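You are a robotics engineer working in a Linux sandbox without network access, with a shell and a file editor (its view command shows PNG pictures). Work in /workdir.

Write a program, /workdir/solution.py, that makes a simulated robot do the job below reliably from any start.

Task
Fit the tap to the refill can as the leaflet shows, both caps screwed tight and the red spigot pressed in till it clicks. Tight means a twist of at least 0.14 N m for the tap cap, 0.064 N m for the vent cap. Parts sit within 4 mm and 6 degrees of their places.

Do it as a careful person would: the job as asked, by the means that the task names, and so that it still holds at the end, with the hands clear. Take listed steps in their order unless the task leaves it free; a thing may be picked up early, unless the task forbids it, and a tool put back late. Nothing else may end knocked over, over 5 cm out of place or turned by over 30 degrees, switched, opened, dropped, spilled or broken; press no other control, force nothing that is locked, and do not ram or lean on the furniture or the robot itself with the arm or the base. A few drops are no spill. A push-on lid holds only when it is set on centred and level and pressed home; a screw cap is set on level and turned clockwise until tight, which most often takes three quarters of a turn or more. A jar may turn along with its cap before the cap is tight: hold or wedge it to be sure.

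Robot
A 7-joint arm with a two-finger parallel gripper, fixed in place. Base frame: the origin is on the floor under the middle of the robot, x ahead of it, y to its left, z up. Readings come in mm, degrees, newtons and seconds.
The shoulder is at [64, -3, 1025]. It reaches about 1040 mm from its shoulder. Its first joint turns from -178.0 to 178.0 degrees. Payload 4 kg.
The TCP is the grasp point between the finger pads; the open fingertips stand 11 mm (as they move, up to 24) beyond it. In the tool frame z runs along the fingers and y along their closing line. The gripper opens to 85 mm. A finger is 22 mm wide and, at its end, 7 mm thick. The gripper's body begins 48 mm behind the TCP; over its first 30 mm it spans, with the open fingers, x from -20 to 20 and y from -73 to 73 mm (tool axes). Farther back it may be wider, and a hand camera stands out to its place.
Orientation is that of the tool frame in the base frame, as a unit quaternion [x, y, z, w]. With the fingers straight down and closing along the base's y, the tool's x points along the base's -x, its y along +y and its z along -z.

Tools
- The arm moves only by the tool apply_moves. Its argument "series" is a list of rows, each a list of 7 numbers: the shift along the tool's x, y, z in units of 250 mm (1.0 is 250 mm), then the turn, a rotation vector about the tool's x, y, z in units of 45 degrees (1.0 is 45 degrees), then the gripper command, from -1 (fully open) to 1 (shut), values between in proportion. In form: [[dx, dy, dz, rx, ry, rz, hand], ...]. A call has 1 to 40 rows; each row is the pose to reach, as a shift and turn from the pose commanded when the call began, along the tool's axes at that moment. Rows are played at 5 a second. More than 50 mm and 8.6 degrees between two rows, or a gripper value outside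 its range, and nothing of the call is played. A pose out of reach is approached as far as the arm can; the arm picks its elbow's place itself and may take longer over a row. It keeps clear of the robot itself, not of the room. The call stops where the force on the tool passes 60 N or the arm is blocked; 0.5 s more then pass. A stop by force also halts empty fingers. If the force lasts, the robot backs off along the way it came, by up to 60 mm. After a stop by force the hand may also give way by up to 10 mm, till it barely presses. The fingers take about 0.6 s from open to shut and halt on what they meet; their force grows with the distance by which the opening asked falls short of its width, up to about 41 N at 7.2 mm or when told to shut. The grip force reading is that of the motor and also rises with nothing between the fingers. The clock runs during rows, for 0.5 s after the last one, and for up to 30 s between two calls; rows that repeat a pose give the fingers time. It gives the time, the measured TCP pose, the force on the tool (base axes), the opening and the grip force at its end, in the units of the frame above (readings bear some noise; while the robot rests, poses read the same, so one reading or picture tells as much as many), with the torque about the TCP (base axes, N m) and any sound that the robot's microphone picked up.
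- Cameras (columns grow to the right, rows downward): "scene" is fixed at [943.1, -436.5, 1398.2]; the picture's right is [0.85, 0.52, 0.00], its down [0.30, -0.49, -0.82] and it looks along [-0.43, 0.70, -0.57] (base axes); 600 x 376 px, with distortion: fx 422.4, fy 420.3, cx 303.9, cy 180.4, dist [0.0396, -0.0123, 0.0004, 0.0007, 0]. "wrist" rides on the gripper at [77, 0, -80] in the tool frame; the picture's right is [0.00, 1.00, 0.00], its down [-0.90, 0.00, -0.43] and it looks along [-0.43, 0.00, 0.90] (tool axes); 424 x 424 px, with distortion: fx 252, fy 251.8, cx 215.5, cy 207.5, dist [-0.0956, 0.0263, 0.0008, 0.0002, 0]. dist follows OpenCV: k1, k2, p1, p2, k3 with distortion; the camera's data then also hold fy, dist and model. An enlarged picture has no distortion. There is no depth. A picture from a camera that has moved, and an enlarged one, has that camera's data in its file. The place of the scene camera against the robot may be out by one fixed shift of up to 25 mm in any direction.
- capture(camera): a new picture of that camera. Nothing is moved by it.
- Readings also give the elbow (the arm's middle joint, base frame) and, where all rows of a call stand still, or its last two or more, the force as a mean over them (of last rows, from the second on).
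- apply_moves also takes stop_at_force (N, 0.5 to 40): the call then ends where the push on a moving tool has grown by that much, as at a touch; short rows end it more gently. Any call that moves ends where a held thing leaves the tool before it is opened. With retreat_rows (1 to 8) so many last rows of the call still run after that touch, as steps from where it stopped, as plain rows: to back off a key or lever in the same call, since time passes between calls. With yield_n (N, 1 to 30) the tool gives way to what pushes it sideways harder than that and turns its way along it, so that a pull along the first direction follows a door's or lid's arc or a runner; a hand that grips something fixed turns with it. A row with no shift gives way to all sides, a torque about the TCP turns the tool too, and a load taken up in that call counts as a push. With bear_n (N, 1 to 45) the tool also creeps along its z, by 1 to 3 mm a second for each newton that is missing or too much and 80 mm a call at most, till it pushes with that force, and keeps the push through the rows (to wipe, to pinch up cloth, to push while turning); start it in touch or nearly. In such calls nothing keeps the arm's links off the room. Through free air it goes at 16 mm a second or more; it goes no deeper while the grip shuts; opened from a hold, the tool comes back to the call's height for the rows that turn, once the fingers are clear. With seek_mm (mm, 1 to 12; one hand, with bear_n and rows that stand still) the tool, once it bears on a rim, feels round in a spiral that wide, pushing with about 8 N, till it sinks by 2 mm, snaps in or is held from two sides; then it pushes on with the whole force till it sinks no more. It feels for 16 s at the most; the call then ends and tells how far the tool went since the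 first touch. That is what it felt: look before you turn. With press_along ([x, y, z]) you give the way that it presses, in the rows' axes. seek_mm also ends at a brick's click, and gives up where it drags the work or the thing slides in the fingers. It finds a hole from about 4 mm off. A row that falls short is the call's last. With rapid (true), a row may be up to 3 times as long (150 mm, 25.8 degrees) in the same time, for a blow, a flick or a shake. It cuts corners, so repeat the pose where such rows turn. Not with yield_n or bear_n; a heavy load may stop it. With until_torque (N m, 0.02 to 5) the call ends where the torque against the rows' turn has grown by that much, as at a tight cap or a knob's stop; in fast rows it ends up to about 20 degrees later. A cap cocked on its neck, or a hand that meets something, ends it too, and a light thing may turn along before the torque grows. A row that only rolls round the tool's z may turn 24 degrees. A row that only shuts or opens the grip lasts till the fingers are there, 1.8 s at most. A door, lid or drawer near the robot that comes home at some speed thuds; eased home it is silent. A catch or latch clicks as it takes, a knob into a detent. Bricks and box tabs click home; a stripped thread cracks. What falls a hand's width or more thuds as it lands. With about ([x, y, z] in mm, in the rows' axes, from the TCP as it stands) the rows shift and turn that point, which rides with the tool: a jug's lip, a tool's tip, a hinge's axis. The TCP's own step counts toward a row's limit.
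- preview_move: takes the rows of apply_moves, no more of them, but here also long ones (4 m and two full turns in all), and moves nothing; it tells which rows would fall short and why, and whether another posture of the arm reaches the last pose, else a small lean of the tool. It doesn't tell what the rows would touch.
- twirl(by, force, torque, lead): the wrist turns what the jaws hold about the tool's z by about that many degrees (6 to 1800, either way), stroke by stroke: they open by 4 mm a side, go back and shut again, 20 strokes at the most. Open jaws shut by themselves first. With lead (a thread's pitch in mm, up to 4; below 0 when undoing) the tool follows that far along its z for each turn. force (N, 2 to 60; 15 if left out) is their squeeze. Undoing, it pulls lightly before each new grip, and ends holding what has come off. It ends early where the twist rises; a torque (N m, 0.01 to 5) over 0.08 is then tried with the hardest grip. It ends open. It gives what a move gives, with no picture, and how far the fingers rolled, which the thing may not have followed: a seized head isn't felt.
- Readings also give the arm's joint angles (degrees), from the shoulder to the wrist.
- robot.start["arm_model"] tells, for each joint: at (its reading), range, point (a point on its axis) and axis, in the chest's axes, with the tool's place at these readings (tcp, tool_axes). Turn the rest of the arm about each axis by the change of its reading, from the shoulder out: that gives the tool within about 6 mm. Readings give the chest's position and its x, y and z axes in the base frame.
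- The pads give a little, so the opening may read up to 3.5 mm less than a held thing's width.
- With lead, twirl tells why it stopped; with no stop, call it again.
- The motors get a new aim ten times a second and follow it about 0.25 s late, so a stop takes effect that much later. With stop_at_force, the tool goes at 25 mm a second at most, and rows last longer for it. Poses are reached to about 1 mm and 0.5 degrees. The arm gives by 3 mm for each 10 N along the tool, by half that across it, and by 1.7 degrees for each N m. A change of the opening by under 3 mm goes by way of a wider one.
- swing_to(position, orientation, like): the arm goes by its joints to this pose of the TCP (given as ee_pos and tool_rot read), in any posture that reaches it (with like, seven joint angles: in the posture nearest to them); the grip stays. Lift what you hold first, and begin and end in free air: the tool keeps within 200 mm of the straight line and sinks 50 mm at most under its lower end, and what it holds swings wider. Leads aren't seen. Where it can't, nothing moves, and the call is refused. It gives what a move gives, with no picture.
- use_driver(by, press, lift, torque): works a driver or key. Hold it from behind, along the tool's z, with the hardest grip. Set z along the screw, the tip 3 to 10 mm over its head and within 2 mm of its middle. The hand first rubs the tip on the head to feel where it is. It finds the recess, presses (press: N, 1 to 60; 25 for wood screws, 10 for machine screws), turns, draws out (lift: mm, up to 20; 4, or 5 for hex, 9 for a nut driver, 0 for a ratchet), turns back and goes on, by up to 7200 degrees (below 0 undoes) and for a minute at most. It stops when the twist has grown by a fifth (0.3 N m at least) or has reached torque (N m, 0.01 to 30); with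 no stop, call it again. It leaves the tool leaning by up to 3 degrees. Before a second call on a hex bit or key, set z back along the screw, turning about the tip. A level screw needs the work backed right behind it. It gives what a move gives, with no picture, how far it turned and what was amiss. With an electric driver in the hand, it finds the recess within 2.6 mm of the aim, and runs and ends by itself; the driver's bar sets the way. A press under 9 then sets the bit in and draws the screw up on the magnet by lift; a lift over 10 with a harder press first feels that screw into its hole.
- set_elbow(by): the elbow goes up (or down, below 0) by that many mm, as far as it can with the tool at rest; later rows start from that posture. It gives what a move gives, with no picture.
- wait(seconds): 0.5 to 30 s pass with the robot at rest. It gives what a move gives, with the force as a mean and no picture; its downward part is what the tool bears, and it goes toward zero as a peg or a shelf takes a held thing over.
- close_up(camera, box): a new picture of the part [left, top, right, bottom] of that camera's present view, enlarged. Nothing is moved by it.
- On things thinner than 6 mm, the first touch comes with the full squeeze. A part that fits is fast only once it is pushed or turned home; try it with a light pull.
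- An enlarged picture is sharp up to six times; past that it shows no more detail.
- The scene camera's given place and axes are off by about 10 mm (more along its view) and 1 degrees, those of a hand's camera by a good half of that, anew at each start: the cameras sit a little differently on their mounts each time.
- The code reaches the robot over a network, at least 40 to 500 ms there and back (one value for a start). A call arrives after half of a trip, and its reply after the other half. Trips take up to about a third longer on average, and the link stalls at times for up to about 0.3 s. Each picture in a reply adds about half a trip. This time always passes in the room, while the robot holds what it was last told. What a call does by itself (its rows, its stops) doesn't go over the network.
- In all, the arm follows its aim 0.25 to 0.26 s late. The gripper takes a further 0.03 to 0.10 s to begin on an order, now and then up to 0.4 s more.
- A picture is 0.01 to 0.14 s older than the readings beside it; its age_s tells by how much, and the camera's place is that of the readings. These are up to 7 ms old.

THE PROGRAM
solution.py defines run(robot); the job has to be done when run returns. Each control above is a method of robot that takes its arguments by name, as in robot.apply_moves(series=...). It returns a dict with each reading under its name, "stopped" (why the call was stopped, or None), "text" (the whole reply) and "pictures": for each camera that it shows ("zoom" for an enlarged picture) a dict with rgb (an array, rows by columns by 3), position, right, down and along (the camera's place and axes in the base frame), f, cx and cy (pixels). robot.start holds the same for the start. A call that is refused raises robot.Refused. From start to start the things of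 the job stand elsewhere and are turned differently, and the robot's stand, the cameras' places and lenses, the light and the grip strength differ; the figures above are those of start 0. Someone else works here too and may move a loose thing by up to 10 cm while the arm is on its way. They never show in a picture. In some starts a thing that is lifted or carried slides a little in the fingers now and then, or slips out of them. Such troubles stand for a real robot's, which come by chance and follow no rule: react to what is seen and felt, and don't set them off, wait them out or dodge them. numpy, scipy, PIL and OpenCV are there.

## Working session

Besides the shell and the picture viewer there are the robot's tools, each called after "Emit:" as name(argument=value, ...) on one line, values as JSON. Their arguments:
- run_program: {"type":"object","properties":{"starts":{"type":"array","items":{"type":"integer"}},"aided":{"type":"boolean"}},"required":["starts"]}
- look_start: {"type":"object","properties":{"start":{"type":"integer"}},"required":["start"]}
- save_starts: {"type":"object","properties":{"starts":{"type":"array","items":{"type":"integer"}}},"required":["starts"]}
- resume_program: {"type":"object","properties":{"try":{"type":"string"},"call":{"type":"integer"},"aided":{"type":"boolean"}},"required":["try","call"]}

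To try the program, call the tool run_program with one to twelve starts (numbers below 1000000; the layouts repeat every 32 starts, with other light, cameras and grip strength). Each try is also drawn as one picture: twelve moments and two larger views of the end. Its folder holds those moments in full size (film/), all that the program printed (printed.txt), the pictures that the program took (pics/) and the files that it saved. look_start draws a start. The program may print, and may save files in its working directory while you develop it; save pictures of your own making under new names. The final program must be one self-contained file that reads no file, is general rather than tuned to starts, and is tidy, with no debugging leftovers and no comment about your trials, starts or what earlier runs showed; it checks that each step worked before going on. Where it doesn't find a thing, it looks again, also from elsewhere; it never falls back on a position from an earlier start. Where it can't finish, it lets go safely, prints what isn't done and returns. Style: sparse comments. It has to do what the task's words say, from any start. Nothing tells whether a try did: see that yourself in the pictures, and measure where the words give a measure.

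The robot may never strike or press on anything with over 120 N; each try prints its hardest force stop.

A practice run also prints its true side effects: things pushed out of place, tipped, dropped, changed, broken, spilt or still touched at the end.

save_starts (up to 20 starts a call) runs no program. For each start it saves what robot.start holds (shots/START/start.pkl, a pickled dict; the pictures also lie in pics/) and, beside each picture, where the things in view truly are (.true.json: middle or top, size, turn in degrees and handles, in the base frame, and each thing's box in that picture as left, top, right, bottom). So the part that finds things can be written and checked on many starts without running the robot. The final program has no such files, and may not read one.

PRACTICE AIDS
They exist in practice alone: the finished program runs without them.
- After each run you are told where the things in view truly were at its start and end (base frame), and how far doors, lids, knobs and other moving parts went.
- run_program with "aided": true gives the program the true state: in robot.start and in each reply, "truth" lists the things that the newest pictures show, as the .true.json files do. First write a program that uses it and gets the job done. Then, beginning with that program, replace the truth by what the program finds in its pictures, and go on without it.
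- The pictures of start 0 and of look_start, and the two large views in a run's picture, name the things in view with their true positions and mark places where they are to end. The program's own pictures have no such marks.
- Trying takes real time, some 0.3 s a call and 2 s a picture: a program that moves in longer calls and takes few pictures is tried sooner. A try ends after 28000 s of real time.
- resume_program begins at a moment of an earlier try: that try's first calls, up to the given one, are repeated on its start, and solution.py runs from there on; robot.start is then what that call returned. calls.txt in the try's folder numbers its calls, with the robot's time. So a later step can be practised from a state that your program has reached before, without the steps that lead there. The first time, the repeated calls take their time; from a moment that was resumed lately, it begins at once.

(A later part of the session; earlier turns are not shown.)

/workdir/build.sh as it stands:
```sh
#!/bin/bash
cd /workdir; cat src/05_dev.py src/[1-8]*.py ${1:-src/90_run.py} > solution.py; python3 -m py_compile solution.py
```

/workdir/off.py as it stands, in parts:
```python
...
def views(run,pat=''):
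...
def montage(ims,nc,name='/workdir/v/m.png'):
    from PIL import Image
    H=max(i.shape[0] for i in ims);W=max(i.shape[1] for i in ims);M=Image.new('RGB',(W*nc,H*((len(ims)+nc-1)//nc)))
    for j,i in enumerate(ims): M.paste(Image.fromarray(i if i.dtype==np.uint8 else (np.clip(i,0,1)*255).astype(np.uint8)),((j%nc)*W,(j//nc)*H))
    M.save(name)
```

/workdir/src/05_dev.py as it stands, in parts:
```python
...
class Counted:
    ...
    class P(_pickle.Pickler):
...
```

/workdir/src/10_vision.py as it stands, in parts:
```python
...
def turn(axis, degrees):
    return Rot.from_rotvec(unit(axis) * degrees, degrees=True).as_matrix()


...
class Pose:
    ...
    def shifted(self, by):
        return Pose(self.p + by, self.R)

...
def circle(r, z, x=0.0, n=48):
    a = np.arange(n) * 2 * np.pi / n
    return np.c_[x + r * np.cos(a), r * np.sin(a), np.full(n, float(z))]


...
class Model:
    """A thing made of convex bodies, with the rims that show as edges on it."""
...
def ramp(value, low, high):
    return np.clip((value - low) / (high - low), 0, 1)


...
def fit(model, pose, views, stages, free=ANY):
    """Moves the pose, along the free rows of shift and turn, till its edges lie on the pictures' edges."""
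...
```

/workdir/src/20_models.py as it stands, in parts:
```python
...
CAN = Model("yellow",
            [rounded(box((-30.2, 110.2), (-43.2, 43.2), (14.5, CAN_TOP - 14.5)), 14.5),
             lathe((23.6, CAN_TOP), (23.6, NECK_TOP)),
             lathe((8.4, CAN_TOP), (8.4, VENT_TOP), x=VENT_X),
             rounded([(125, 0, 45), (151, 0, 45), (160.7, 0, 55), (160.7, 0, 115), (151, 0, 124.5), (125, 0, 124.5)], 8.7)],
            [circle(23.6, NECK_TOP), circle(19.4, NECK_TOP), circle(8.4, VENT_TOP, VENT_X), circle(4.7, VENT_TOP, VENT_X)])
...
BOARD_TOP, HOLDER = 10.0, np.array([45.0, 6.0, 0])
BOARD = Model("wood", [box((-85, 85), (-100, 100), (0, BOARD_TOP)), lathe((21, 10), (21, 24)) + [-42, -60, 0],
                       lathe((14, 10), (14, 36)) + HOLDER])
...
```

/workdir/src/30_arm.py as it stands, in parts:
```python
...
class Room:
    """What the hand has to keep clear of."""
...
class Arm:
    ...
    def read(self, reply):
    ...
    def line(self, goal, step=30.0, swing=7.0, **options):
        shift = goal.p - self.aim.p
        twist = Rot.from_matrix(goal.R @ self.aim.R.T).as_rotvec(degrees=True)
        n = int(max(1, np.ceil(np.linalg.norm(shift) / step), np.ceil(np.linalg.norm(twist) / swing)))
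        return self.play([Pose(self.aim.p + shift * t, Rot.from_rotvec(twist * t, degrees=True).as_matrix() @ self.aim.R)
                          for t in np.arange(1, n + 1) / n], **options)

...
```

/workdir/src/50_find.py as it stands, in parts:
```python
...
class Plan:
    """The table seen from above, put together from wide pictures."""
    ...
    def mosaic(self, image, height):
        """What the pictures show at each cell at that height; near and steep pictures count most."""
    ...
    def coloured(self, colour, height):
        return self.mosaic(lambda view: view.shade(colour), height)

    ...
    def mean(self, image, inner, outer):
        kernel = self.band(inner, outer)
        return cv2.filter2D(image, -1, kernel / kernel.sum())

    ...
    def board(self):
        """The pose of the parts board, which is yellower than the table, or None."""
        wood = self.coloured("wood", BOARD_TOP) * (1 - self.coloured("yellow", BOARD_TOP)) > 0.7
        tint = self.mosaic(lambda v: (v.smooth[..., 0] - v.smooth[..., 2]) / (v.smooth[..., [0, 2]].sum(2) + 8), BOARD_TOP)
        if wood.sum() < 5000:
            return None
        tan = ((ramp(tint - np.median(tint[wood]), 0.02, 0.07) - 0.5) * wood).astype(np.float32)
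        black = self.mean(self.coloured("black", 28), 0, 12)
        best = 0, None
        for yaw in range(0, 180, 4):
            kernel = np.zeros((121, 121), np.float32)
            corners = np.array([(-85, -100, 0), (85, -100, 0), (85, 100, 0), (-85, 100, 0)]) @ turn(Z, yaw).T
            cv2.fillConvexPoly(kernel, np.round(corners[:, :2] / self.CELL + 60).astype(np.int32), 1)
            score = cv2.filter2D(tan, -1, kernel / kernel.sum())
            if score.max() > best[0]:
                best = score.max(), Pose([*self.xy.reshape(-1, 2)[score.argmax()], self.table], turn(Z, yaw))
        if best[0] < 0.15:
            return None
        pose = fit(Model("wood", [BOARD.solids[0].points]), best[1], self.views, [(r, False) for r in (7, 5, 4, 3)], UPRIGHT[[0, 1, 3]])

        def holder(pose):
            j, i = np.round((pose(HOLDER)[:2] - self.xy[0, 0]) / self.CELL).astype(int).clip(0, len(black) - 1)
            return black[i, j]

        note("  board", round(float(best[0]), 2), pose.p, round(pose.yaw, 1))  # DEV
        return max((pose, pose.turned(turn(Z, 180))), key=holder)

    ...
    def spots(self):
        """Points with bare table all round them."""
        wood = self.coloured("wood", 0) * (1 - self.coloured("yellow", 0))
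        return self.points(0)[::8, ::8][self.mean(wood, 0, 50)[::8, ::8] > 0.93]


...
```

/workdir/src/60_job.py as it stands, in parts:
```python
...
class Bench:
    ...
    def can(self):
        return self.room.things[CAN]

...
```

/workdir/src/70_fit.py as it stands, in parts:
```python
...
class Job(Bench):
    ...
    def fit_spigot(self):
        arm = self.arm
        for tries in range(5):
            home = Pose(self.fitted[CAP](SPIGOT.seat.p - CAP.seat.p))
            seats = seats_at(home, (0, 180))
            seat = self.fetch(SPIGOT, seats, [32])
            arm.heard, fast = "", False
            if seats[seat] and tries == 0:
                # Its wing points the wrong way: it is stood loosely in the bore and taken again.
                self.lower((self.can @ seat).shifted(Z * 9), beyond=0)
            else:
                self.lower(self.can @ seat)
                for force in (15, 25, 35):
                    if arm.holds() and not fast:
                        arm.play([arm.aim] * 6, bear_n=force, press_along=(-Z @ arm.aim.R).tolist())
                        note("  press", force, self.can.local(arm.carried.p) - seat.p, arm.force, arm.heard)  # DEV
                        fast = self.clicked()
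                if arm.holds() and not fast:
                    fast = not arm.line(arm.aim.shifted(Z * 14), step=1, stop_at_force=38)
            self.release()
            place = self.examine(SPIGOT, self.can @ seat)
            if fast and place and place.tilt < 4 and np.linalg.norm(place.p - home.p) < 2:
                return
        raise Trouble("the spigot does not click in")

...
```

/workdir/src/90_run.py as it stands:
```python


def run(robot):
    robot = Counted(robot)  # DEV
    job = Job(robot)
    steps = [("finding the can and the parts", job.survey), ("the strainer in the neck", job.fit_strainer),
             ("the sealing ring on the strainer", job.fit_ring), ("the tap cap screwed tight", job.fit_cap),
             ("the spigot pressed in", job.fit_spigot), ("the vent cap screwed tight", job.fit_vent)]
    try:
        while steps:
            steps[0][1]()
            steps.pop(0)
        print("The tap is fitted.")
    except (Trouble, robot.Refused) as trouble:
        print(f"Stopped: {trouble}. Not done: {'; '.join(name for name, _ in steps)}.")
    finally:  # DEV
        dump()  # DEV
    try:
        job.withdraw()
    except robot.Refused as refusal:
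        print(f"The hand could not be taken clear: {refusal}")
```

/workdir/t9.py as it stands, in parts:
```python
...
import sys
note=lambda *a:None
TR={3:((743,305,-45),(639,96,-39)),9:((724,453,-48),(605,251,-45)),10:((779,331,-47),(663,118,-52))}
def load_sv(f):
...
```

```bash
cd /workdir && cat > t10.py <<'E'
exec(open('/workdir/t9.py').read().split("if __name__")[0])
ims=[]
for n in ('21_3','23_32','23_37','23_47'):
    st,vs,points,can,(tl,tb)=load_sv('/tmp/sv_%s.pkl'%n)
    room=Room();room.things[CAN]=can;room.table=can.p[2];P=Plan(vs,room)
    c=np.array(tb[:2]) if tb else np.array([759,119]);j,i=((c-P.xy[0,0])/P.CELL).astype(int)
    crop=lambda im:cv2.resize(im[max(i-100,0):i+100,j-100:j+100],(380,380))
    rgb=np.dstack([P.mosaic(lambda v:v.smooth[...,k]/255,10) for k in range(3)])
    wood=P.coloured('wood',10)*(1-P.coloured('yellow',10))
    tint=P.mosaic(lambda v:(v.smooth[...,0]-v.smooth[...,2])/(v.smooth[...,[0,2]].sum(2)+8),10)
    ims+=[crop(rgb*1.3),crop(np.dstack([wood]*3)),crop(np.dstack([ramp(tint,0.1,0.5)]*3)),crop(np.dstack([P.coloured('black',28)]*3))]
montage(ims,4)
E
python3 t10.py
```

```text
(no output)
```

View /workdir/v/m.png

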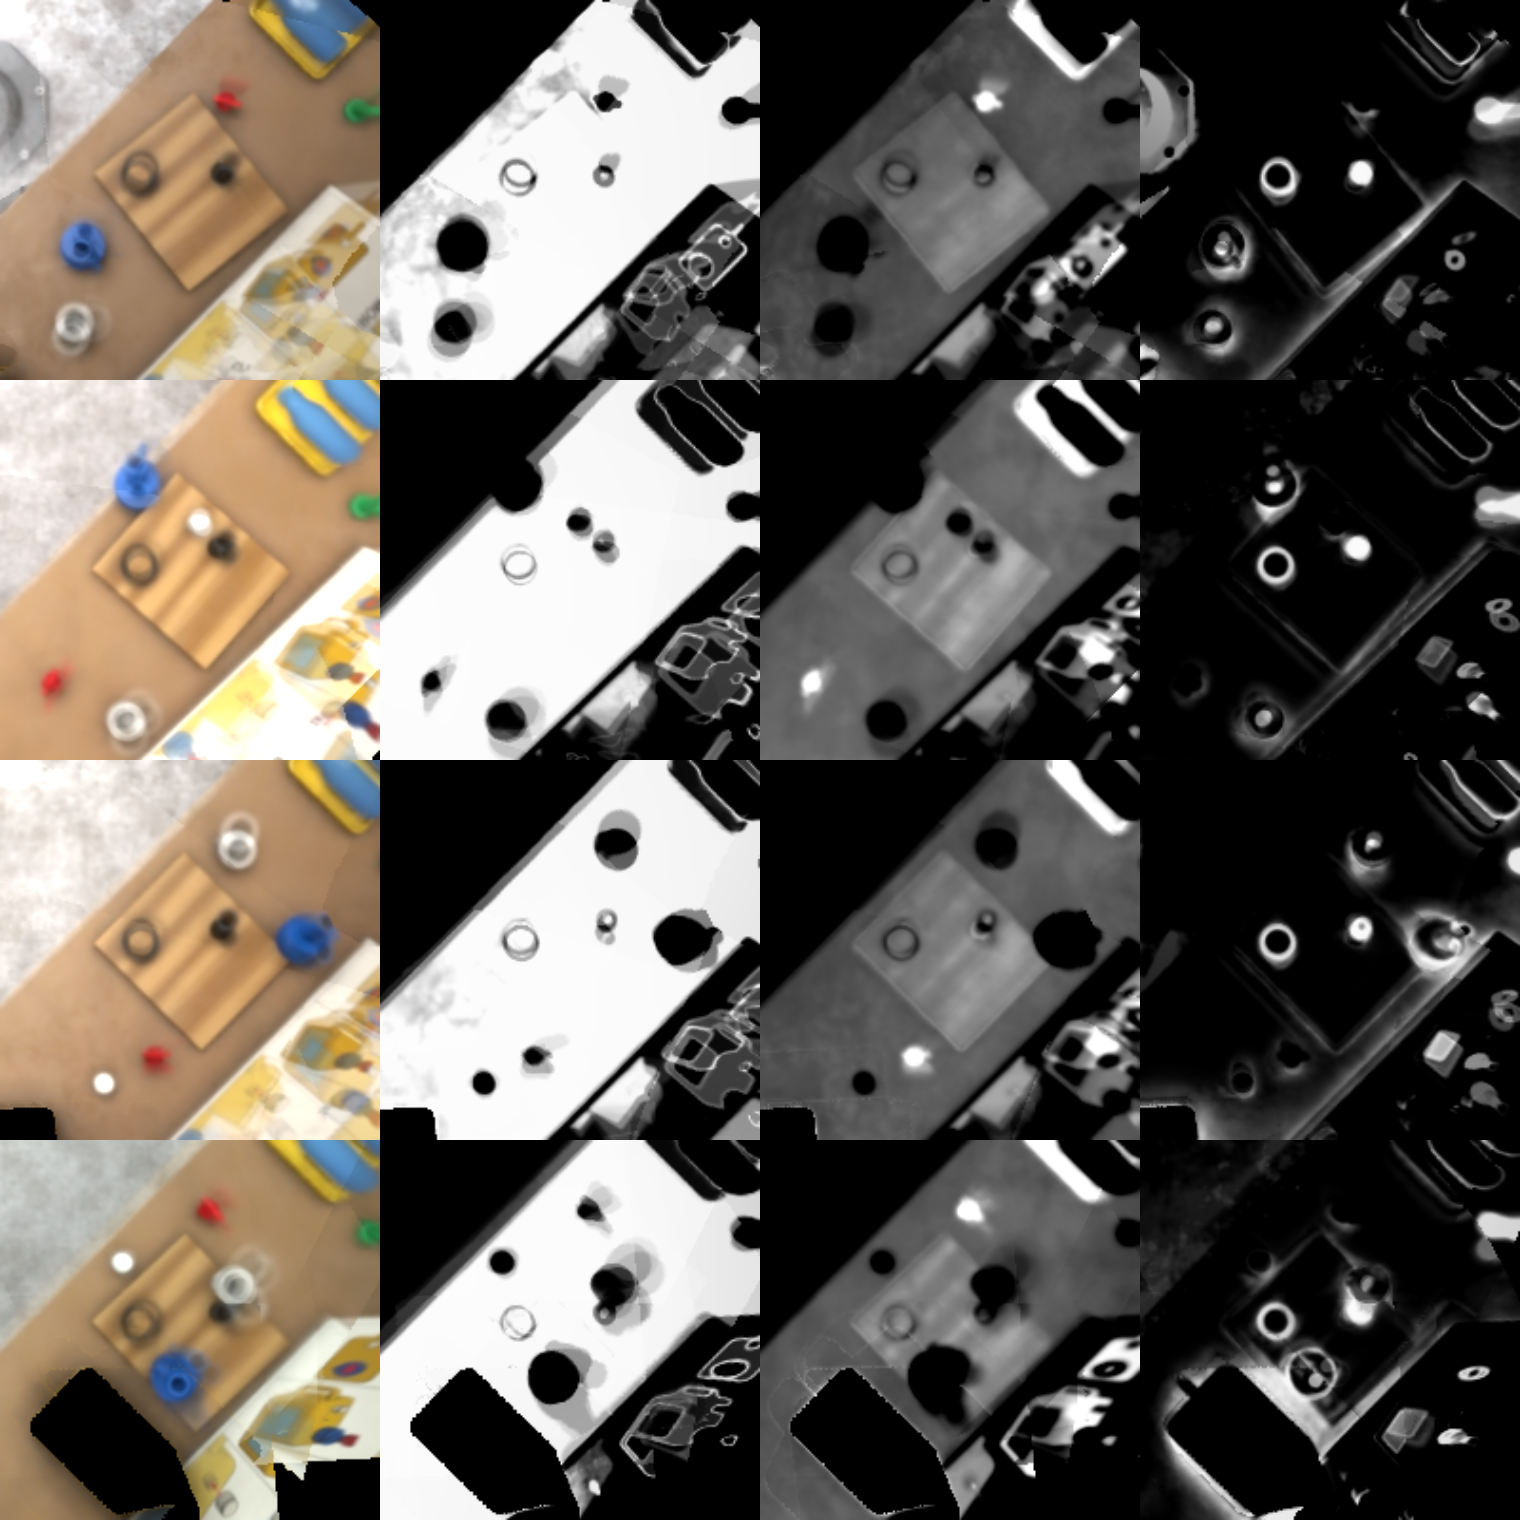

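```bash
cd /workdir && python3 - <<'E'
p='/workdir/src/50_find.py';s=open(p).read()
old=s[s.index('        if wood.sum() < 5000:'):s.index('        pose = fit(Model("wood", [BOARD')]
new='''        black = self.mean(self.coloured("black", 28), 0, 12)
        cells = np.stack(np.meshgrid(*[np.arange(-64, 65) * self.CELL] * 2, [0]), -1)[:, :, 0]

        def average(patch):
            kernel = (patch / patch.sum()).astype(np.float32)
            cover = cv2.filter2D(wood, -1, kernel)
            return cv2.filter2D(tint * wood, -1, kernel) / (cover + 1e-3), cover

        best = 0, None
        for yaw in range(0, 180, 4):
            gap = (np.abs(cells @ turn(Z, yaw)) - [85, 100, 200]).max(2)
            (inside, covered), (beside, framed) = average(gap < 0), average((gap > 3) & (gap < 22))
            score = (inside - beside) * ramp(covered, 0.45, 0.65) * ramp(framed, 0.3, 0.5)
            if score.max() > best[0]:
                best = score.max(), Pose([*self.xy.reshape(-1, 2)[score.argmax()], self.table], turn(Z, yaw))
        if best[0] < 0.03:
            return None
'''
s=s.replace(old,new)
s=s.replace('''        wood = self.coloured("wood", BOARD_TOP) * (1 - self.coloured("yellow", BOARD_TOP)) > 0.7
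''','''        wood = np.float32(self.coloured("wood", BOARD_TOP) * (1 - self.coloured("yellow", BOARD_TOP)) > 0.7)
''')
s=s.replace('note("  board", round(float(best[0]), 2)','note("  board", round(float(best[0]), 3)')
open(p,'w').write(s)
E
sed -i 's/^note=lambda \*a:None/note=lambda *a:print(a[1],end=" ") if "board" in a[0] else None/' t9.py; time python3 t9.py | sed 's/leaf.*|/|/'
```

```text
0.069 11 | board (array([673., 252., 740.]), -45)
0.078 6 | board (array([710., 286., 739.]), -45)
0.07 7 | board (array([710., 203., 740.]), -48)
0.065 3 | board (array([-1.,  0.]), 0)
0.065 10 | board (array([-1.,  1.]), 0)
0.072 4 | board (array([745., 170., 739.]), -41)
0.069 9 | board (array([-2.,  1.]), 0)
0.062 32 | board (array([-1.,  0.]), 0)
0.079 33 | board (array([-2.,  1.]), 0)
0.067 34 | board (array([-2.,  2.]), 0)
0.061 35 | board (array([-2., -1.]), 0)
0.059 37 | board (array([-0.,  1.]), 0)
0.059 39 | board (array([-1.,  0.]), 0)
0.066 40 | board (array([-1.,  0.]), 0)
0.068 42 | board (array([-0.,  0.]), 0)
0.064 44 | board (array([-2.,  1.]), 0)
0.066 45 | board (array([0., 0.]), 0)
0.074 46 | board (array([-1.,  0.]), 0)
0.063 47 | board (array([759., 119., 739.]), -43)
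real	1m54.244s
user	1m48.117s
sys	0m9.484s
```

```bash
cd /workdir && python3 - <<'E'
p='/workdir/src/70_fit.py';s=open(p).read()
s=s.replace("fast = not arm.line(arm.aim.shifted(Z * 14), step=1, stop_at_force=38)","light_pull = float(np.clip(arm.force[2] + 4, 4, 40))\n                    fast = not arm.line(arm.aim.shifted(Z * 14), step=1, stop_at_force=light_pull)")
open(p,'w').write(s)
p='/workdir/src/90_run.py';s=open(p).read()
s=s.replace("""    except robot.Refused as refusal:
        print(f"The hand could not be taken clear: {refusal}")""","""    except (Trouble, robot.Refused) as trouble:
        print(f"The hand could not be taken clear: {trouble}")""")
open(p,'w').write(s)
E
./build.sh
```

```text
(no output)
```

Emit:
run_program(starts=[0,1,2,3,4,5])

```text
start 0: the program ran to its end; ended at 736 s after 342 calls; force stops 0; side effects: none; picture: runs/024_start0/film.png
truly, at the start (base frame, mm): refill can middle [499.0, 398.0, 823.0], turned -178.0 degrees; strainer cup middle [645.0, 232.0, 761.0], turned 80.0 degrees; sealing ring middle [663.0, 31.0, 764.0], turned -49.0 degrees; tap cap middle [661.0, -78.0, 767.0], turned 17.0 degrees; tap spigot middle [551.0, 185.0, 761.0], turned -62.0 degrees; vent cap middle [741.0, -23.0, 758.0], turned -158.0 degrees; tap parts board middle [736.0, 39.0, 758.0], turned -49.0 degrees
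truly, at the end (base frame, mm): refill can middle [501.0, 399.0, 823.0], turned 174.0 degrees; tap cap middle [566.0, 395.0, 918.0], turned 172.0 degrees; tap spigot middle [566.0, 392.0, 941.0], turned -7.0 degrees; vent cap middle [471.0, 402.0, 896.0], turned 173.0 degrees; tap parts board middle [736.0, 39.0, 758.0], turned -49.0 degrees
The tap is fitted.

start 1: the program ran to its end; ended at 746 s after 328 calls; force stops 0; side effects: none; picture: runs/024_start1/film.png
truly, at the start (base frame, mm): refill can middle [482.0, 478.0, 823.0], turned 58.0 degrees; strainer cup middle [604.0, 383.0, 761.0], turned 1.0 degrees; sealing ring middle [667.0, 171.0, 764.0], turned -45.0 degrees; tap cap middle [574.0, 287.0, 765.0], turned -122.0 degrees; tap spigot middle [774.0, 122.0, 771.0], turned -16.0 degrees; vent cap middle [493.0, 306.0, 748.0], turned 108.0 degrees
truly, at the end (base frame, mm): refill can middle [482.0, 478.0, 823.0], turned 57.0 degrees; tap cap middle [449.0, 422.0, 918.0], turned 55.0 degrees; tap spigot middle [446.0, 424.0, 941.0], turned 57.0 degrees; vent cap middle [498.0, 503.0, 896.0], turned 132.0 degrees
The tap is fitted.

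start 2: the program crashed; ended at 914 s after 436 calls; force stops 0; side effects: ct vent on the floor; picture: runs/024_start2/film.png
truly, at the start (base frame, mm): refill can middle [489.0, 504.0, 823.0], turned 131.0 degrees; strainer cup middle [649.0, 363.0, 761.0], turned -36.0 degrees; sealing ring middle [674.0, 168.0, 764.0], turned -45.0 degrees; tap cap middle [464.0, 320.0, 765.0], turned 92.0 degrees; tap spigot middle [577.0, 286.0, 761.0], turned 148.0 degrees; vent cap middle [874.0, 81.0, 748.0], turned -12.0 degrees
truly, at the end (base frame, mm): refill can middle [489.0, 504.0, 823.0], turned 131.0 degrees; tap cap middle [534.0, 457.0, 918.0], turned 129.0 degrees; tap spigot middle [531.0, 455.0, 941.0], turned 131.0 degrees; vent cap middle [135.0, 315.0, 12.0], turned -75.0 degrees
Traceback (most recent call last):
  File "solution.py", line 1818, in run
    steps[0][1]()
    ~~~~~~~~~~~^^
  File "solution.py", line 1767, in fit_vent
    self.screw(VENT, None, [80, 16])
    ~~~~~~~~~~^^^^^^^^^^^^^^^^^^^^^^
  File "solution.py", line 1751, in screw
    seat = self.fetch(cap, seats_at(cap.seat.shifted(Z * cap.thread), yaws), heights)
  File "solution.py", line 1500, in fetch
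    pose = self.room.things[part] if part in self.fitted else self.locate(part)
                                                              ~~~~~~~~~~~^^^^^^
  File "solution.py", line 1247, in locate
    pose = recognise(part, point, views)
  File "solution.py", line 1137, in recognise
    note("  recognise", part.name, pose(part.middle), "tilt", round(pose.tilt, 1), "yaw", round(pose.yaw), "sup", round(support(part, pose, views), 2), "ov", round(overlap(part, pose, views), 2), "sh", round(share(part, pose, views), 2))  # DEV
                                                                                                                                                                                                                ~~~~~^^^^^^^^^^^^^^^^^^^
  File "solution.py", line 912, in share
    shades = np.concatenate([view.shade(model.colour)[model.mask(pose, view) & ~view.blind] for view in views])
ValueError: need at least one array to concatenate

start 3: the program crashed; ended at 201 s after 81 calls; force stops 0; side effects: none; picture: runs/024_start3/film.png
truly, at the start (base frame, mm): refill can middle [328.0, 371.0, 823.0], turned -36.0 degrees; strainer cup middle [483.0, 273.0, 761.0], turned 74.0 degrees; sealing ring middle [568.0, 75.0, 764.0], turned -39.0 degrees; tap cap middle [498.0, 169.0, 765.0], turned 138.0 degrees; tap spigot middle [681.0, -23.0, 761.0], turned -165.0 degrees; vent cap middle [483.0, 437.0, 748.0], turned -51.0 degrees; soap bar middle [-4.0, 534.0, 751.0], turned -41.0 degrees; sample flask middle [63.0, 594.0, 750.0], turned -48.0 degrees
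truly, at the end (base frame, mm): refill can middle [328.0, 371.0, 823.0], turned -36.0 degrees; sealing ring middle [471.0, 161.0, 762.0], turned -47.0 degrees; tap cap middle [498.0, 169.0, 765.0], turned 138.0 degrees; tap spigot middle [681.0, -23.0, 761.0], turned -165.0 degrees; tap parts board middle [639.0, 96.0, 758.0], turned -39.0 degrees; tap leaflet middle [743.0, 305.0, 873.0], turned -45.0 degrees; rinsed bottle middle [783.0, -122.0, 764.0], turned -45.0 degrees; large peg star middle [944.0, -11.0, 771.0], turned -45.0 degrees; bottle tray middle [847.0, -185.0, 747.0], turned -45.0 degrees
Traceback (most recent call last):
  File "solution.py", line 1818, in run
    steps[0][1]()
    ~~~~~~~~~~~^^
  File "solution.py", line 1567, in fit_ring
    seat = self.fetch(RING, seats_at(RING.seat.shifted(collar)), [12])
  File "solution.py", line 1500, in fetch
    pose = self.room.things[part] if part in self.fitted else self.locate(part)
                                                              ~~~~~~~~~~~^^^^^^
  File "solution.py", line 1247, in locate
    pose = recognise(part, point, views)
  File "solution.py", line 1137, in recognise
    note("  recognise", part.name, pose(part.middle), "tilt", round(pose.tilt, 1), "yaw", round(pose.yaw), "sup", round(support(part, pose, views), 2), "ov", round(overlap(part, pose, views), 2), "sh", round(share(part, pose, views), 2))  # DEV
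                                                                                                                                                                                                                ~~~~~^^^^^^^^^^^^^^^^^^^
  File "solution.py", line 912, in share
    shades = np.concatenate([view.shade(model.colour)[model.mask(pose, view) & ~view.blind] for view in views])
ValueError: need at least one array to concatenate

start 4: the program crashed; ended at 931 s after 426 calls; force stops 0; side effects: none; picture: runs/024_start4/film.png
truly, at the start (base frame, mm): refill can middle [424.0, 563.0, 823.0], turned 22.0 degrees; strainer cup middle [548.0, 264.0, 761.0], turned -89.0 degrees; sealing ring middle [674.0, 153.0, 764.0], turned -41.0 degrees; tap cap middle [508.0, 439.0, 765.0], turned -24.0 degrees; tap spigot middle [620.0, 356.0, 761.0], turned -133.0 degrees; vent cap middle [650.0, 284.0, 748.0], turned -95.0 degrees
truly, at the end (base frame, mm): refill can middle [424.0, 564.0, 823.0], turned 22.0 degrees; tap cap middle [365.0, 537.0, 918.0], turned 23.0 degrees; tap spigot middle [363.0, 540.0, 941.0], turned -160.0 degrees; tap leaflet middle [856.0, 385.0, 873.0], turned -43.0 degrees; tap parts board middle [745.0, 170.0, 758.0], turned -41.0 degrees; rinsed bottle middle [925.0, -51.0, 764.0], turned -45.0 degrees; large peg star middle [1085.0, 60.0, 771.0], turned -45.0 degrees; rinsed bottle middle [967.0, -93.0, 764.0], turned -45.0 degrees
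Traceback (most recent call last):
  File "solution.py", line 1818, in run
    steps[0][1]()
    ~~~~~~~~~~~^^
  File "solution.py", line 1767, in fit_vent
    self.screw(VENT, None, [80, 16])
    ~~~~~~~~~~^^^^^^^^^^^^^^^^^^^^^^
  File "solution.py", line 1751, in screw
    seat = self.fetch(cap, seats_at(cap.seat.shifted(Z * cap.thread), yaws), heights)
  File "solution.py", line 1500, in fetch
    pose = self.room.things[part] if part in self.fitted else self.locate(part)
                                                              ~~~~~~~~~~~^^^^^^
  File "solution.py", line 1247, in locate
    pose = recognise(part, point, views)
  File "solution.py", line 1137, in recognise
    note("  recognise", part.name, pose(part.middle), "tilt", round(pose.tilt, 1), "yaw", round(pose.yaw), "sup", round(support(part, pose, views), 2), "ov", round(overlap(part, pose, views), 2), "sh", round(share(part, pose, views), 2))  # DEV
                                                                                                                                                                                                                ~~~~~^^^^^^^^^^^^^^^^^^^
  File "solution.py", line 912, in share
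    shades = np.concatenate([view.shade(model.colour)[model.mask(pose, view) & ~view.blind] for view in views])
ValueError: need at least one array to concatenate

start 5: the program ran to its end; ended at 803 s after 373 calls; force stops 0; side effects: none; picture: runs/024_start5/film.png
truly, at the start (base frame, mm): refill can middle [455.0, 333.0, 823.0], turned -3.0 degrees; strainer cup middle [743.0, -71.0, 761.0], turned -134.0 degrees; sealing ring middle [623.0, 55.0, 764.0], turned -45.0 degrees; tap cap middle [839.0, 50.0, 769.0], turned 62.0 degrees; tap spigot middle [641.0, 206.0, 761.0], turned -179.0 degrees; vent cap middle [578.0, 241.0, 748.0], turned -1.0 degrees; tap parts board middle [695.0, 67.0, 758.0], turned -45.0 degrees
truly, at the end (base frame, mm): refill can middle [454.0, 336.0, 823.0], turned -3.0 degrees; tap cap middle [389.0, 336.0, 918.0], turned 0.0 degrees; tap spigot middle [389.0, 339.0, 941.0], turned 178.0 degrees; vent cap middle [484.0, 335.0, 896.0], turned -87.0 degrees; tap parts board middle [695.0, 67.0, 758.0], turned -45.0 degrees
The tap is fitted.
```

```bash
cd /workdir; python3 sm.py 24
```

```text
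024_start0 [724] The tap is fitted. 
   [119]ex stra -1.7,-0.7,131.3 t0 | [129]centred 46.9 | [144]ex stra 0.3,-0.0,131.4 t0 | [204]ex seal -0.5,-0.8,168.8 t1 | [219]rec tap tilt 16.2 sup 0.82 ov 0.94 | [219]pick tap 14/5 | TURNED 751 T[0.55, 0.45] regrips 3 | [447]ex tap 0.1,0.3,153.1 t0 y-2 | [497] [line, lower] row 14: {heard: snap} | [515]ex spig 0.2,0.4,180.2 t0 y-1 | [692]target [-1.85 -3.62 0. ] 356.99 0.97 0.87 | TURNED 458 T[0.23, 0.33, 0.32, 0.22, 0.23, 0.19, 0.11, 0.35, 0.39] regrips 4 | [724]ex vent 95.0,-0.2,148.5 t1 
024_start1 [735] The tap is fitted. 
   [66]can [447.85 422.68 739.24] 57.92 sup [0.69, 0.9, 0.62] | [135]ex stra -0.1,-0.1,131.6 t0 | [200]ex seal 0.3,0.6,169.5 t1 | TURNED 752 T[0.65] regrips 3 | [417]ex tap 0.3,-0.7,153.1 t1 y-1 | [436]pick spigot 7/6 | [472] [line, lower] row 14: {heard: snap} | [490]ex spig -0.0,-0.6,180.1 t1 y-179 | [507]travel 29 -3.1 [492.81 304.63 795.5 ] -62 | [542]target [-0.15 -1.94 0. ] 0.5 0.6 0.77 | [694]target [ 0.01 -2.68 0. ] 0.61 0.68 0.83 | TURNED 471 T[0.16, 0.15, 0.3, 0.32, 0.2, 0.27, 0.1, 0.06, 0.23] regrips 4 | [735]ex vent 94.9,-0.1,147.8 t1 
024_start2 [914] ile "solution.py", line 912, in share
    shades = np.concatenate([view.shade(model.colour)[model.mask(pose, view) & ~view.blind] for view in views])
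ValueError: need at least one array to concatenate 
   [114]ex stra 0.6,-1.2,130.6 t0 | [125]centred 47.0 | [141]ex stra -0.5,0.5,129.9 t1 | [157]target [-0.45 -2.59 0. ] -0.29 0.98 0.93 | [193]ex stra 1.5,-1.3,130.9 t0 | [207]centred 46.8 | [221]ex stra 1.6,-0.2,131.7 t0 | [229]centred 47.0 | [243]ex stra 0.1,-0.9,131.6 t0 | [294]ex seal 0.8,-2.2,168.9 t1 | [303]centred 46.7 | [314]ex seal 1.4,-0.5,168.6 t2 | [322]centred 47.5 | [340]ex seal 1.4,-1.0,168.8 t1 | [352]rec tap tilt 0.5 sup 0.63 ov 0.91 | [387]hover [ 1.86 -0.92 0. ] 0.92 0.9 | [403]target [1.71 0.48 0. ] 0.19 0.84 0.74 | TURNED 751 T[0.46, 0.5] regrips 2 | [557]ex tap 0.1,-0.2,153.3 t0 y-1 s0.69 | [575]pick spigot 7/7 | [603] [fit_spigot, run] {heard: snap} | [616]ex spig 0.0,0.1,180.6 t1 y0 | [631]pick vent 21/20 | [651] [travel, hover] row 25: the held thing left the tool{heard: thud, thud, thud} | [682]rec vent tilt 88.6 sup 0.34 ov 0.65 | [700]rec vent tilt 82.6 sup 0.49 ov 0.41 | [722]rec vent tilt 43.3 sup 0.42 ov 0.57 | [770]rec vent tilt 80.8 sup 0.37 ov 0.66 | [788]rec vent tilt 92.7 sup 0.36 ov 0.66 | [805]rec vent tilt 87.2 sup 0.31 ov 0.62 | [850]rec vent tilt 70.0 sup 0.31 ov 0.68 | [866]rec vent tilt 86.8 sup 0.39 ov 0.64 | [883]rec vent tilt 1.5 sup 0.31 ov 0.72 
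024_start3 [200] ile "solution.py", line 912, in share
    shades = np.concatenate([view.shade(model.colour)[model.mask(pose, view) & ~view.blind] for view in views])
ValueError: need at least one array to concatenate 
   [134]ex stra 0.7,0.6,131.4 t1 | [167]in hand [-0.25 1.41 -3. ] [-10.56 -2.36 -7.72] 0.76 0.83 0.94 46.5 | [172] [travel, hover] row 9: the held thing left the tool{heard: thud} | [200]rec sealing tilt 35.2 sup 0.47 ov 0.35 
024_start4 [931] ile "solution.py", line 912, in share
    shades = np.concatenate([view.shade(model.colour)[model.mask(pose, view) & ~view.blind] for view in views])
ValueError: need at least one array to concatenate 
   [89]hover [0.38 0.8 0. ] 0.05 0.01 | [100]rec strainer tilt 75.8 sup 0.07 ov 0.24 | [155] [travel, hover] row 15: the held thing left the tool{heard: thud} | [180]rec strainer tilt 31.7 sup 0.22 ov 0.38 | [201]rec strainer tilt 83.0 sup 0.68 ov 0.7 | [201]pick strainer 126/45 | [224]put down [46 | [257]rec strainer tilt 81.0 sup 0.77 ov 0.83 | [257]pick strainer 54/27 | [300]lowered [-0.1 -0.53 7.07] 0.5 [0.1 0.3 0.6] False | [318]ex stra -0.9,1.2,131.2 t0 | [330]centred 48.0 | [343]ex stra 0.5,-0.8,131.4 t0 | [383]lowered [ 0.01 -0.61 -1.88] 0.1 [-0.6 -0.5 1.8] True | [397]ex seal 0.9,-1.5,169.0 t0 | [409]centred 46.4 | [422]ex seal 1.3,-1.6,169.1 t0 | [435]centred 47.2 | [448]ex seal -0.4,0.8,169.3 t0 | TURNED 747 T[0.43, 0.62] regrips 3 | [656]ex tap 0.6,0.2,153.4 t1 y1 | [706] [fit_spigot, run] {heard: snap} | [720]ex spig 0.5,-0.2,180.5 t1 y-1 | [735]pick vent 7/7 | [755] [travel, hover] row 9: the held thing left the tool | [784]pick vent 7/7 | [805] [travel, hover] row 13: the held thing left the tool{heard: thud} | [830]rec vent tilt 72.8 sup 0.38 ov 0.66 | [849]rec vent tilt 87.7 sup 0.36 ov 0.6 | [866]rec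 vent tilt 86.7 sup 0.45 ov 0.56 | [913]rec vent tilt 82.3 sup 0.38 ov 0.67 | [931]rec vent tilt 97.0 sup 0.47 ov 0.68 
024_start5 [798] The tap is fitted. 
   [63]can [389.8 337.05 739.88] -3.08 sup [0.63, 0.74, 0.91] | [124]ex stra -0.4,1.9,131.0 t0 | [139]centred 46.8 | [153]ex stra -0.4,0.4,131.1 t1 | [194]lowered [ 0.03 -0.77 -1.78] 0.5 [-0.2 -0.7 1.9] True | [208]ex seal -1.6,-0.1,169.1 t0 | [220]centred 47.6 | [234]ex seal 1.0,0.5,168.6 t1 | [250]rec tap tilt 11.6 sup 0.7 ov 0.95 | [250]pick tap 21/15 | [284]hover [ 0.78 -0.43 0. ] 0.1 0.0 | [298]rec tap tilt 102.4 sup 0.14 ov 0.0 | [352]pick tap 7/7 | TURNED 751 T[0.59] regrips 2 | [519]ex tap -0.1,0.7,153.7 t1 y3 | [565] [line, lower] row 14: {heard: snap} | [582]ex spig -0.4,-0.1,180.4 t0 y1 | [628]target [-2.14 -0.6 0. ] 0.15 0.96 0.77 | TURNED 459 T[0.27, 0.18, 0.21, 0.14, 0.06, 0.11, 0.28, 0.17, 0.15] regrips 4 | [798]ex vent 94.7,-0.4,148.3 t0 
```

```bash
cd /workdir && for a in "2 628 660" "3 150 180" "4 135 160" "4 735 812"; do set -- $a; echo "== $1"; awk -v a=$2 -v b=$3 '$1>a && $1<b' runs/024_start$1/trace.txt | grep -v "settle\|<look" | sed 's/play<//; s/ T \[[^]]*\]//; s/q \[[^]]*\]//' | cut -c1-190;  awk -v a=$2 -v b=$3 '{t=substr($1,2)+0} t>a && t<b' runs/024_start$1/notes.txt | grep "in hand\|gripped\|travel" | cut -c1-150 | head -9; done
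```

```text
== 2
634.9 travel<pick p [858.2, 82.9, 783.1] yaw -179.5 lean 19.7 F [0.34, 0.1, -0.38] w 39.0 0.1   
640.4 line<pick p [867.4, 79.9, 768.3] yaw -179.5 lean 19.6 F [0.1, -0.1, 0.9] w 39.0 0.1   
642.0 grip<pick p [867.4, 80.0, 768.3] yaw -179.5 lean 19.7 F [0.02, -0.31, 0.33] w 24.7 26.1   
644.6 line<pick p [866.0, 80.0, 815.0] yaw -179.5 lean 19.7 F [-0.4, 0.0, 0.3] w 24.7 26.7   
650.7 travel<hover p [490.6, 506.3, 1039.3] yaw -155.1 lean 19.8 F [-2.6, 2.0, -0.1] w 17.3 0.1  stopped in row 25: the held thing left the tool; the commanded pose is {'heard': 'thud, thud,
[631] travel 8 2.0 [857.65  80.4  795.53] -8
[642]   gripped 24.7 26.1 [ 0.02 -0.31  0.33]
[645]   in hand [1.19 0.74 0.29] [0.1  0.33 0.46] 1.0 1.0 0.93 24.7
[645] travel 27 44.3 [ 462.12  522.83 1000.36] -36
[651] !! ['travel', 'hover'] stopped in row 25: the held thing left the tool; the commanded pose is now the measured on {'heard': 'thud, thud, thud'}
[651] travel 4 72.0 [ 473.58  468.65 1083.9 ] -32
[653] travel 11 72.0 [ 327.77  489.02 1035.77] -22
[657] travel 15 72.0 [ 350.71  405.06 1029.57] -98
== 3
156.7 travel<pick p [566.8, 73.1, 802.6] yaw -43.7 lean 0.7 F [0.01, 0.22, -0.16] w 60.4 0.2   
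162.5 line<pick p [569.8, 76.1, 780.8] yaw -43.6 lean 0.6 F [0.6, 0.5, -0.3] w 60.4 0.1   
164.2 grip<pick p [569.9, 76.0, 781.1] yaw -43.7 lean 0.6 F [0.0, 0.11, -0.21] w 46.5 15.3   
167.0 line<pick p [569.9, 75.8, 825.9] yaw -43.6 lean 0.5 F [1.0, 0.0, -0.2] w 46.5 18.5   
171.8 travel<hover p [519.8, 200.4, 960.1] yaw -31.1 lean 3.7 F [-0.3, 0.0, 0.2] w 43.8 0.2  stopped in row 9: the held thing left the tool; the commanded pose is  {'heard': 'thud'}
[152] travel 6 2.0 [569.    75.52 800.51] 128
[164]   gripped 46.5 15.3 [ 0.    0.11 -0.21]
[167]   in hand [-0.25  1.41 -3.  ] [-10.56  -2.36  -7.72] 0.76 0.83 0.94 46.5
[167] travel 19 2.0 [275.97 412.28 937.53] 115
[172] !! ['travel', 'hover'] stopped in row 9: the held thing left the tool; the commanded pose is now the measured one {'heard': 'thud'}
[172] travel 5 72.0 [ 517.77  184.73 1109.78] 106
[175] travel 14 72.0 [ 593.74   50.53 1064.72] 40
== 4
141.8 travel<pick p [585.9, 202.1, 816.8] yaw 127.0 lean 0.3 F [0.18, -0.04, -0.15] w 61.1 0.0   
146.6 line<pick p [584.7, 200.2, 793.1] yaw 127.0 lean 0.3 F [0.8, 1.3, -0.8] w 61.1 0.1   
148.1 grip<pick p [584.8, 200.1, 793.1] yaw 127.0 lean 0.3 F [-0.03, -0.21, 0.15] w 44.6 7.2   
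150.6 line<pick p [582.6, 200.3, 840.3] yaw 127.0 lean 0.3 F [-0.6, -0.2, -0.8] w 44.6 7.1   
154.8 travel<hover p [445.3, 462.0, 1019.2] yaw 161.7 lean 0.7 F [-3.2, 3.4, -0.4] w 41.9 0.0  stopped in row 15: the held thing left the tool; the commanded pose is {'heard': 'thud'}
[137] travel 9 2.0 [585.31 200.58 816.48] -74
[148]   gripped 44.6 7.2 [-0.03 -0.21  0.15]
[151]   in hand [0.35 0.88 0.28] [-0.53  0.3   1.23] 0.93 0.94 0.9 44.6
[151] travel 19 2.0 [363.28 537.76 970.47] -66
[155] !! ['travel', 'hover'] stopped in row 15: the held thing left the tool; the commanded pose is now the measured on {'heard': 'thud'}
[155] travel 3 72.0 [ 434.67  454.82 1096.85] -66
[157] travel 11 72.0 [ 253.76  473.48 1032.94] -63
== 4
742.6 travel<pick p [645.9, 281.2, 786.9] yaw -128.1 lean 6.6 F [0.06, -0.07, -0.46] w 38.7 0.0   
748.4 line<pick p [646.9, 281.7, 767.3] yaw -128.1 lean 6.6 F [0.5, 0.0, 0.2] w 38.7 0.2   
750.0 grip<pick p [647.0, 281.7, 767.7] yaw -128.1 lean 6.6 F [0.02, 0.26, -0.05] w 24.5 26.3   
752.5 line<pick p [647.9, 283.1, 812.7] yaw -128.1 lean 6.7 F [0.5, 0.0, 0.8] w 24.5 26.3   
755.4 travel<hover p [525.3, 483.0, 932.8] yaw -116.9 lean 7.5 F [-2.3, 1.9, 2.0] w 17.0 0.1  stopped in row 9: the held thing left the tool; the commanded pose is  
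791.5 travel<pick p [573.3, 299.1, 795.1] yaw 132.9 lean 7.5 F [0.42, 0.22, 0.0] w 39.1 0.1   
797.5 line<pick p [572.4, 303.3, 769.6] yaw 132.9 lean 7.4 F [0.0, 0.0, 0.0] w 39.1 0.0   
799.0 grip<pick p [572.5, 303.4, 770.0] yaw 132.9 lean 7.5 F [0.18, -0.13, -0.01] w 24.8 31.6   
801.5 line<pick p [573.3, 303.3, 813.6] yaw 132.9 lean 7.5 F [-0.1, 0.1, -0.1] w 24.8 31.3   
805.1 travel<hover p [455.1, 568.2, 997.3] yaw -147.6 lean 9.9 F [0.05, 0.53, 0.54] w 17.1 0.1  stopped in row 13: the held thing left the tool; the commanded pose is {'heard': 'thud'}
[750]   gripped 24.5 26.3 [ 0.02  0.26 -0.05]
[752]   in hand [ 0.44 -0.69  0.28] [ 4.89 -3.47 -0.25] 0.97 0.97 0.85 24.5
[752] travel 12 16.6 [447.61 571.39 999.38] 9
[755] !! ['travel', 'hover'] stopped in row 9: the held thing left the tool; the commanded pose is now the measured one 
[755] travel 6 34.4 [ 466.17  461.14 1089.59] 17
[758] travel 8 72.0 [ 602.28  341.4  1051.61] 13
[762] travel 13 72.0 [ 436.55  297.75 1018.04] 88
[766] travel 11 72.0 [589.02 283.18 915.36] 87
[772] travel 10 24.6 [639.56 186.63 852.08] 84
```

View /workdir/runs/024_start4/film.png

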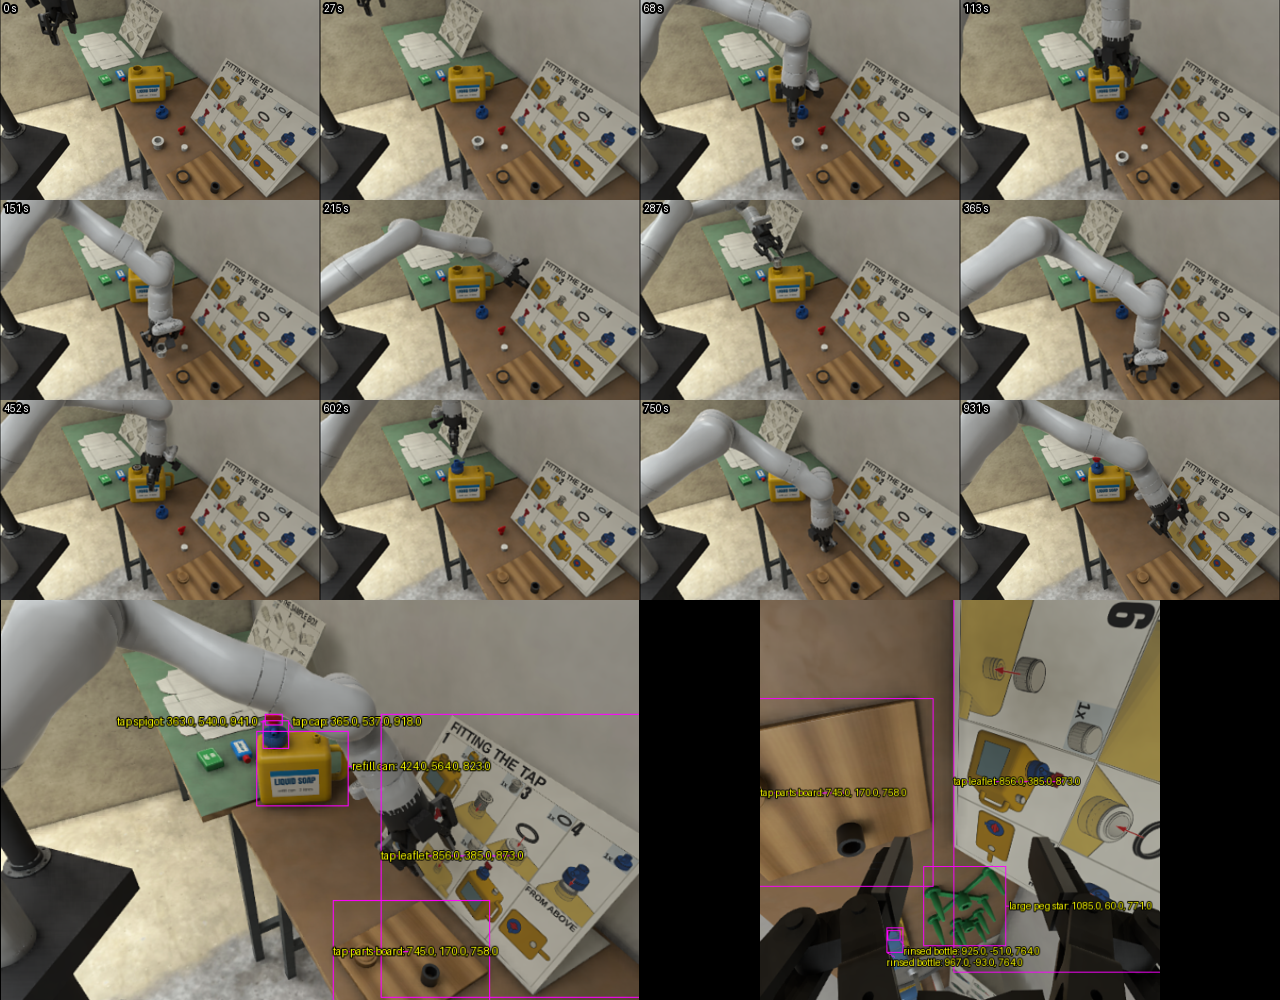

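```bash
cd /workdir
cat > t10.py <<'E'
exec(open('/workdir/t9.py').read().split("if __name__")[0])
ims=[]
for n in ('21_3','23_32','23_37','23_47','22_4','23_45','23_44','23_33'):
    st,vs,points,can,(tl,tb)=load_sv('/tmp/sv_%s.pkl'%n)
    room=Room();room.things[CAN]=can;room.table=can.p[2];P=Plan(vs,room)
    rgb=np.clip(np.dstack([P.mosaic(lambda v:v.smooth[...,k]/255,0) for k in range(3)])*1.2,0,1).copy()
    for s in P.spots():
        j,i=((s[:2]-P.xy[0,0])/P.CELL).astype(int);cv2.circle(rgb,(int(j),int(i)),2,(0,1,0),-1)
    ims.append(cv2.resize(rgb[::-1],(400,400)))
montage(ims,4)
E
python3 t10.py
```

```text
(no output)
```

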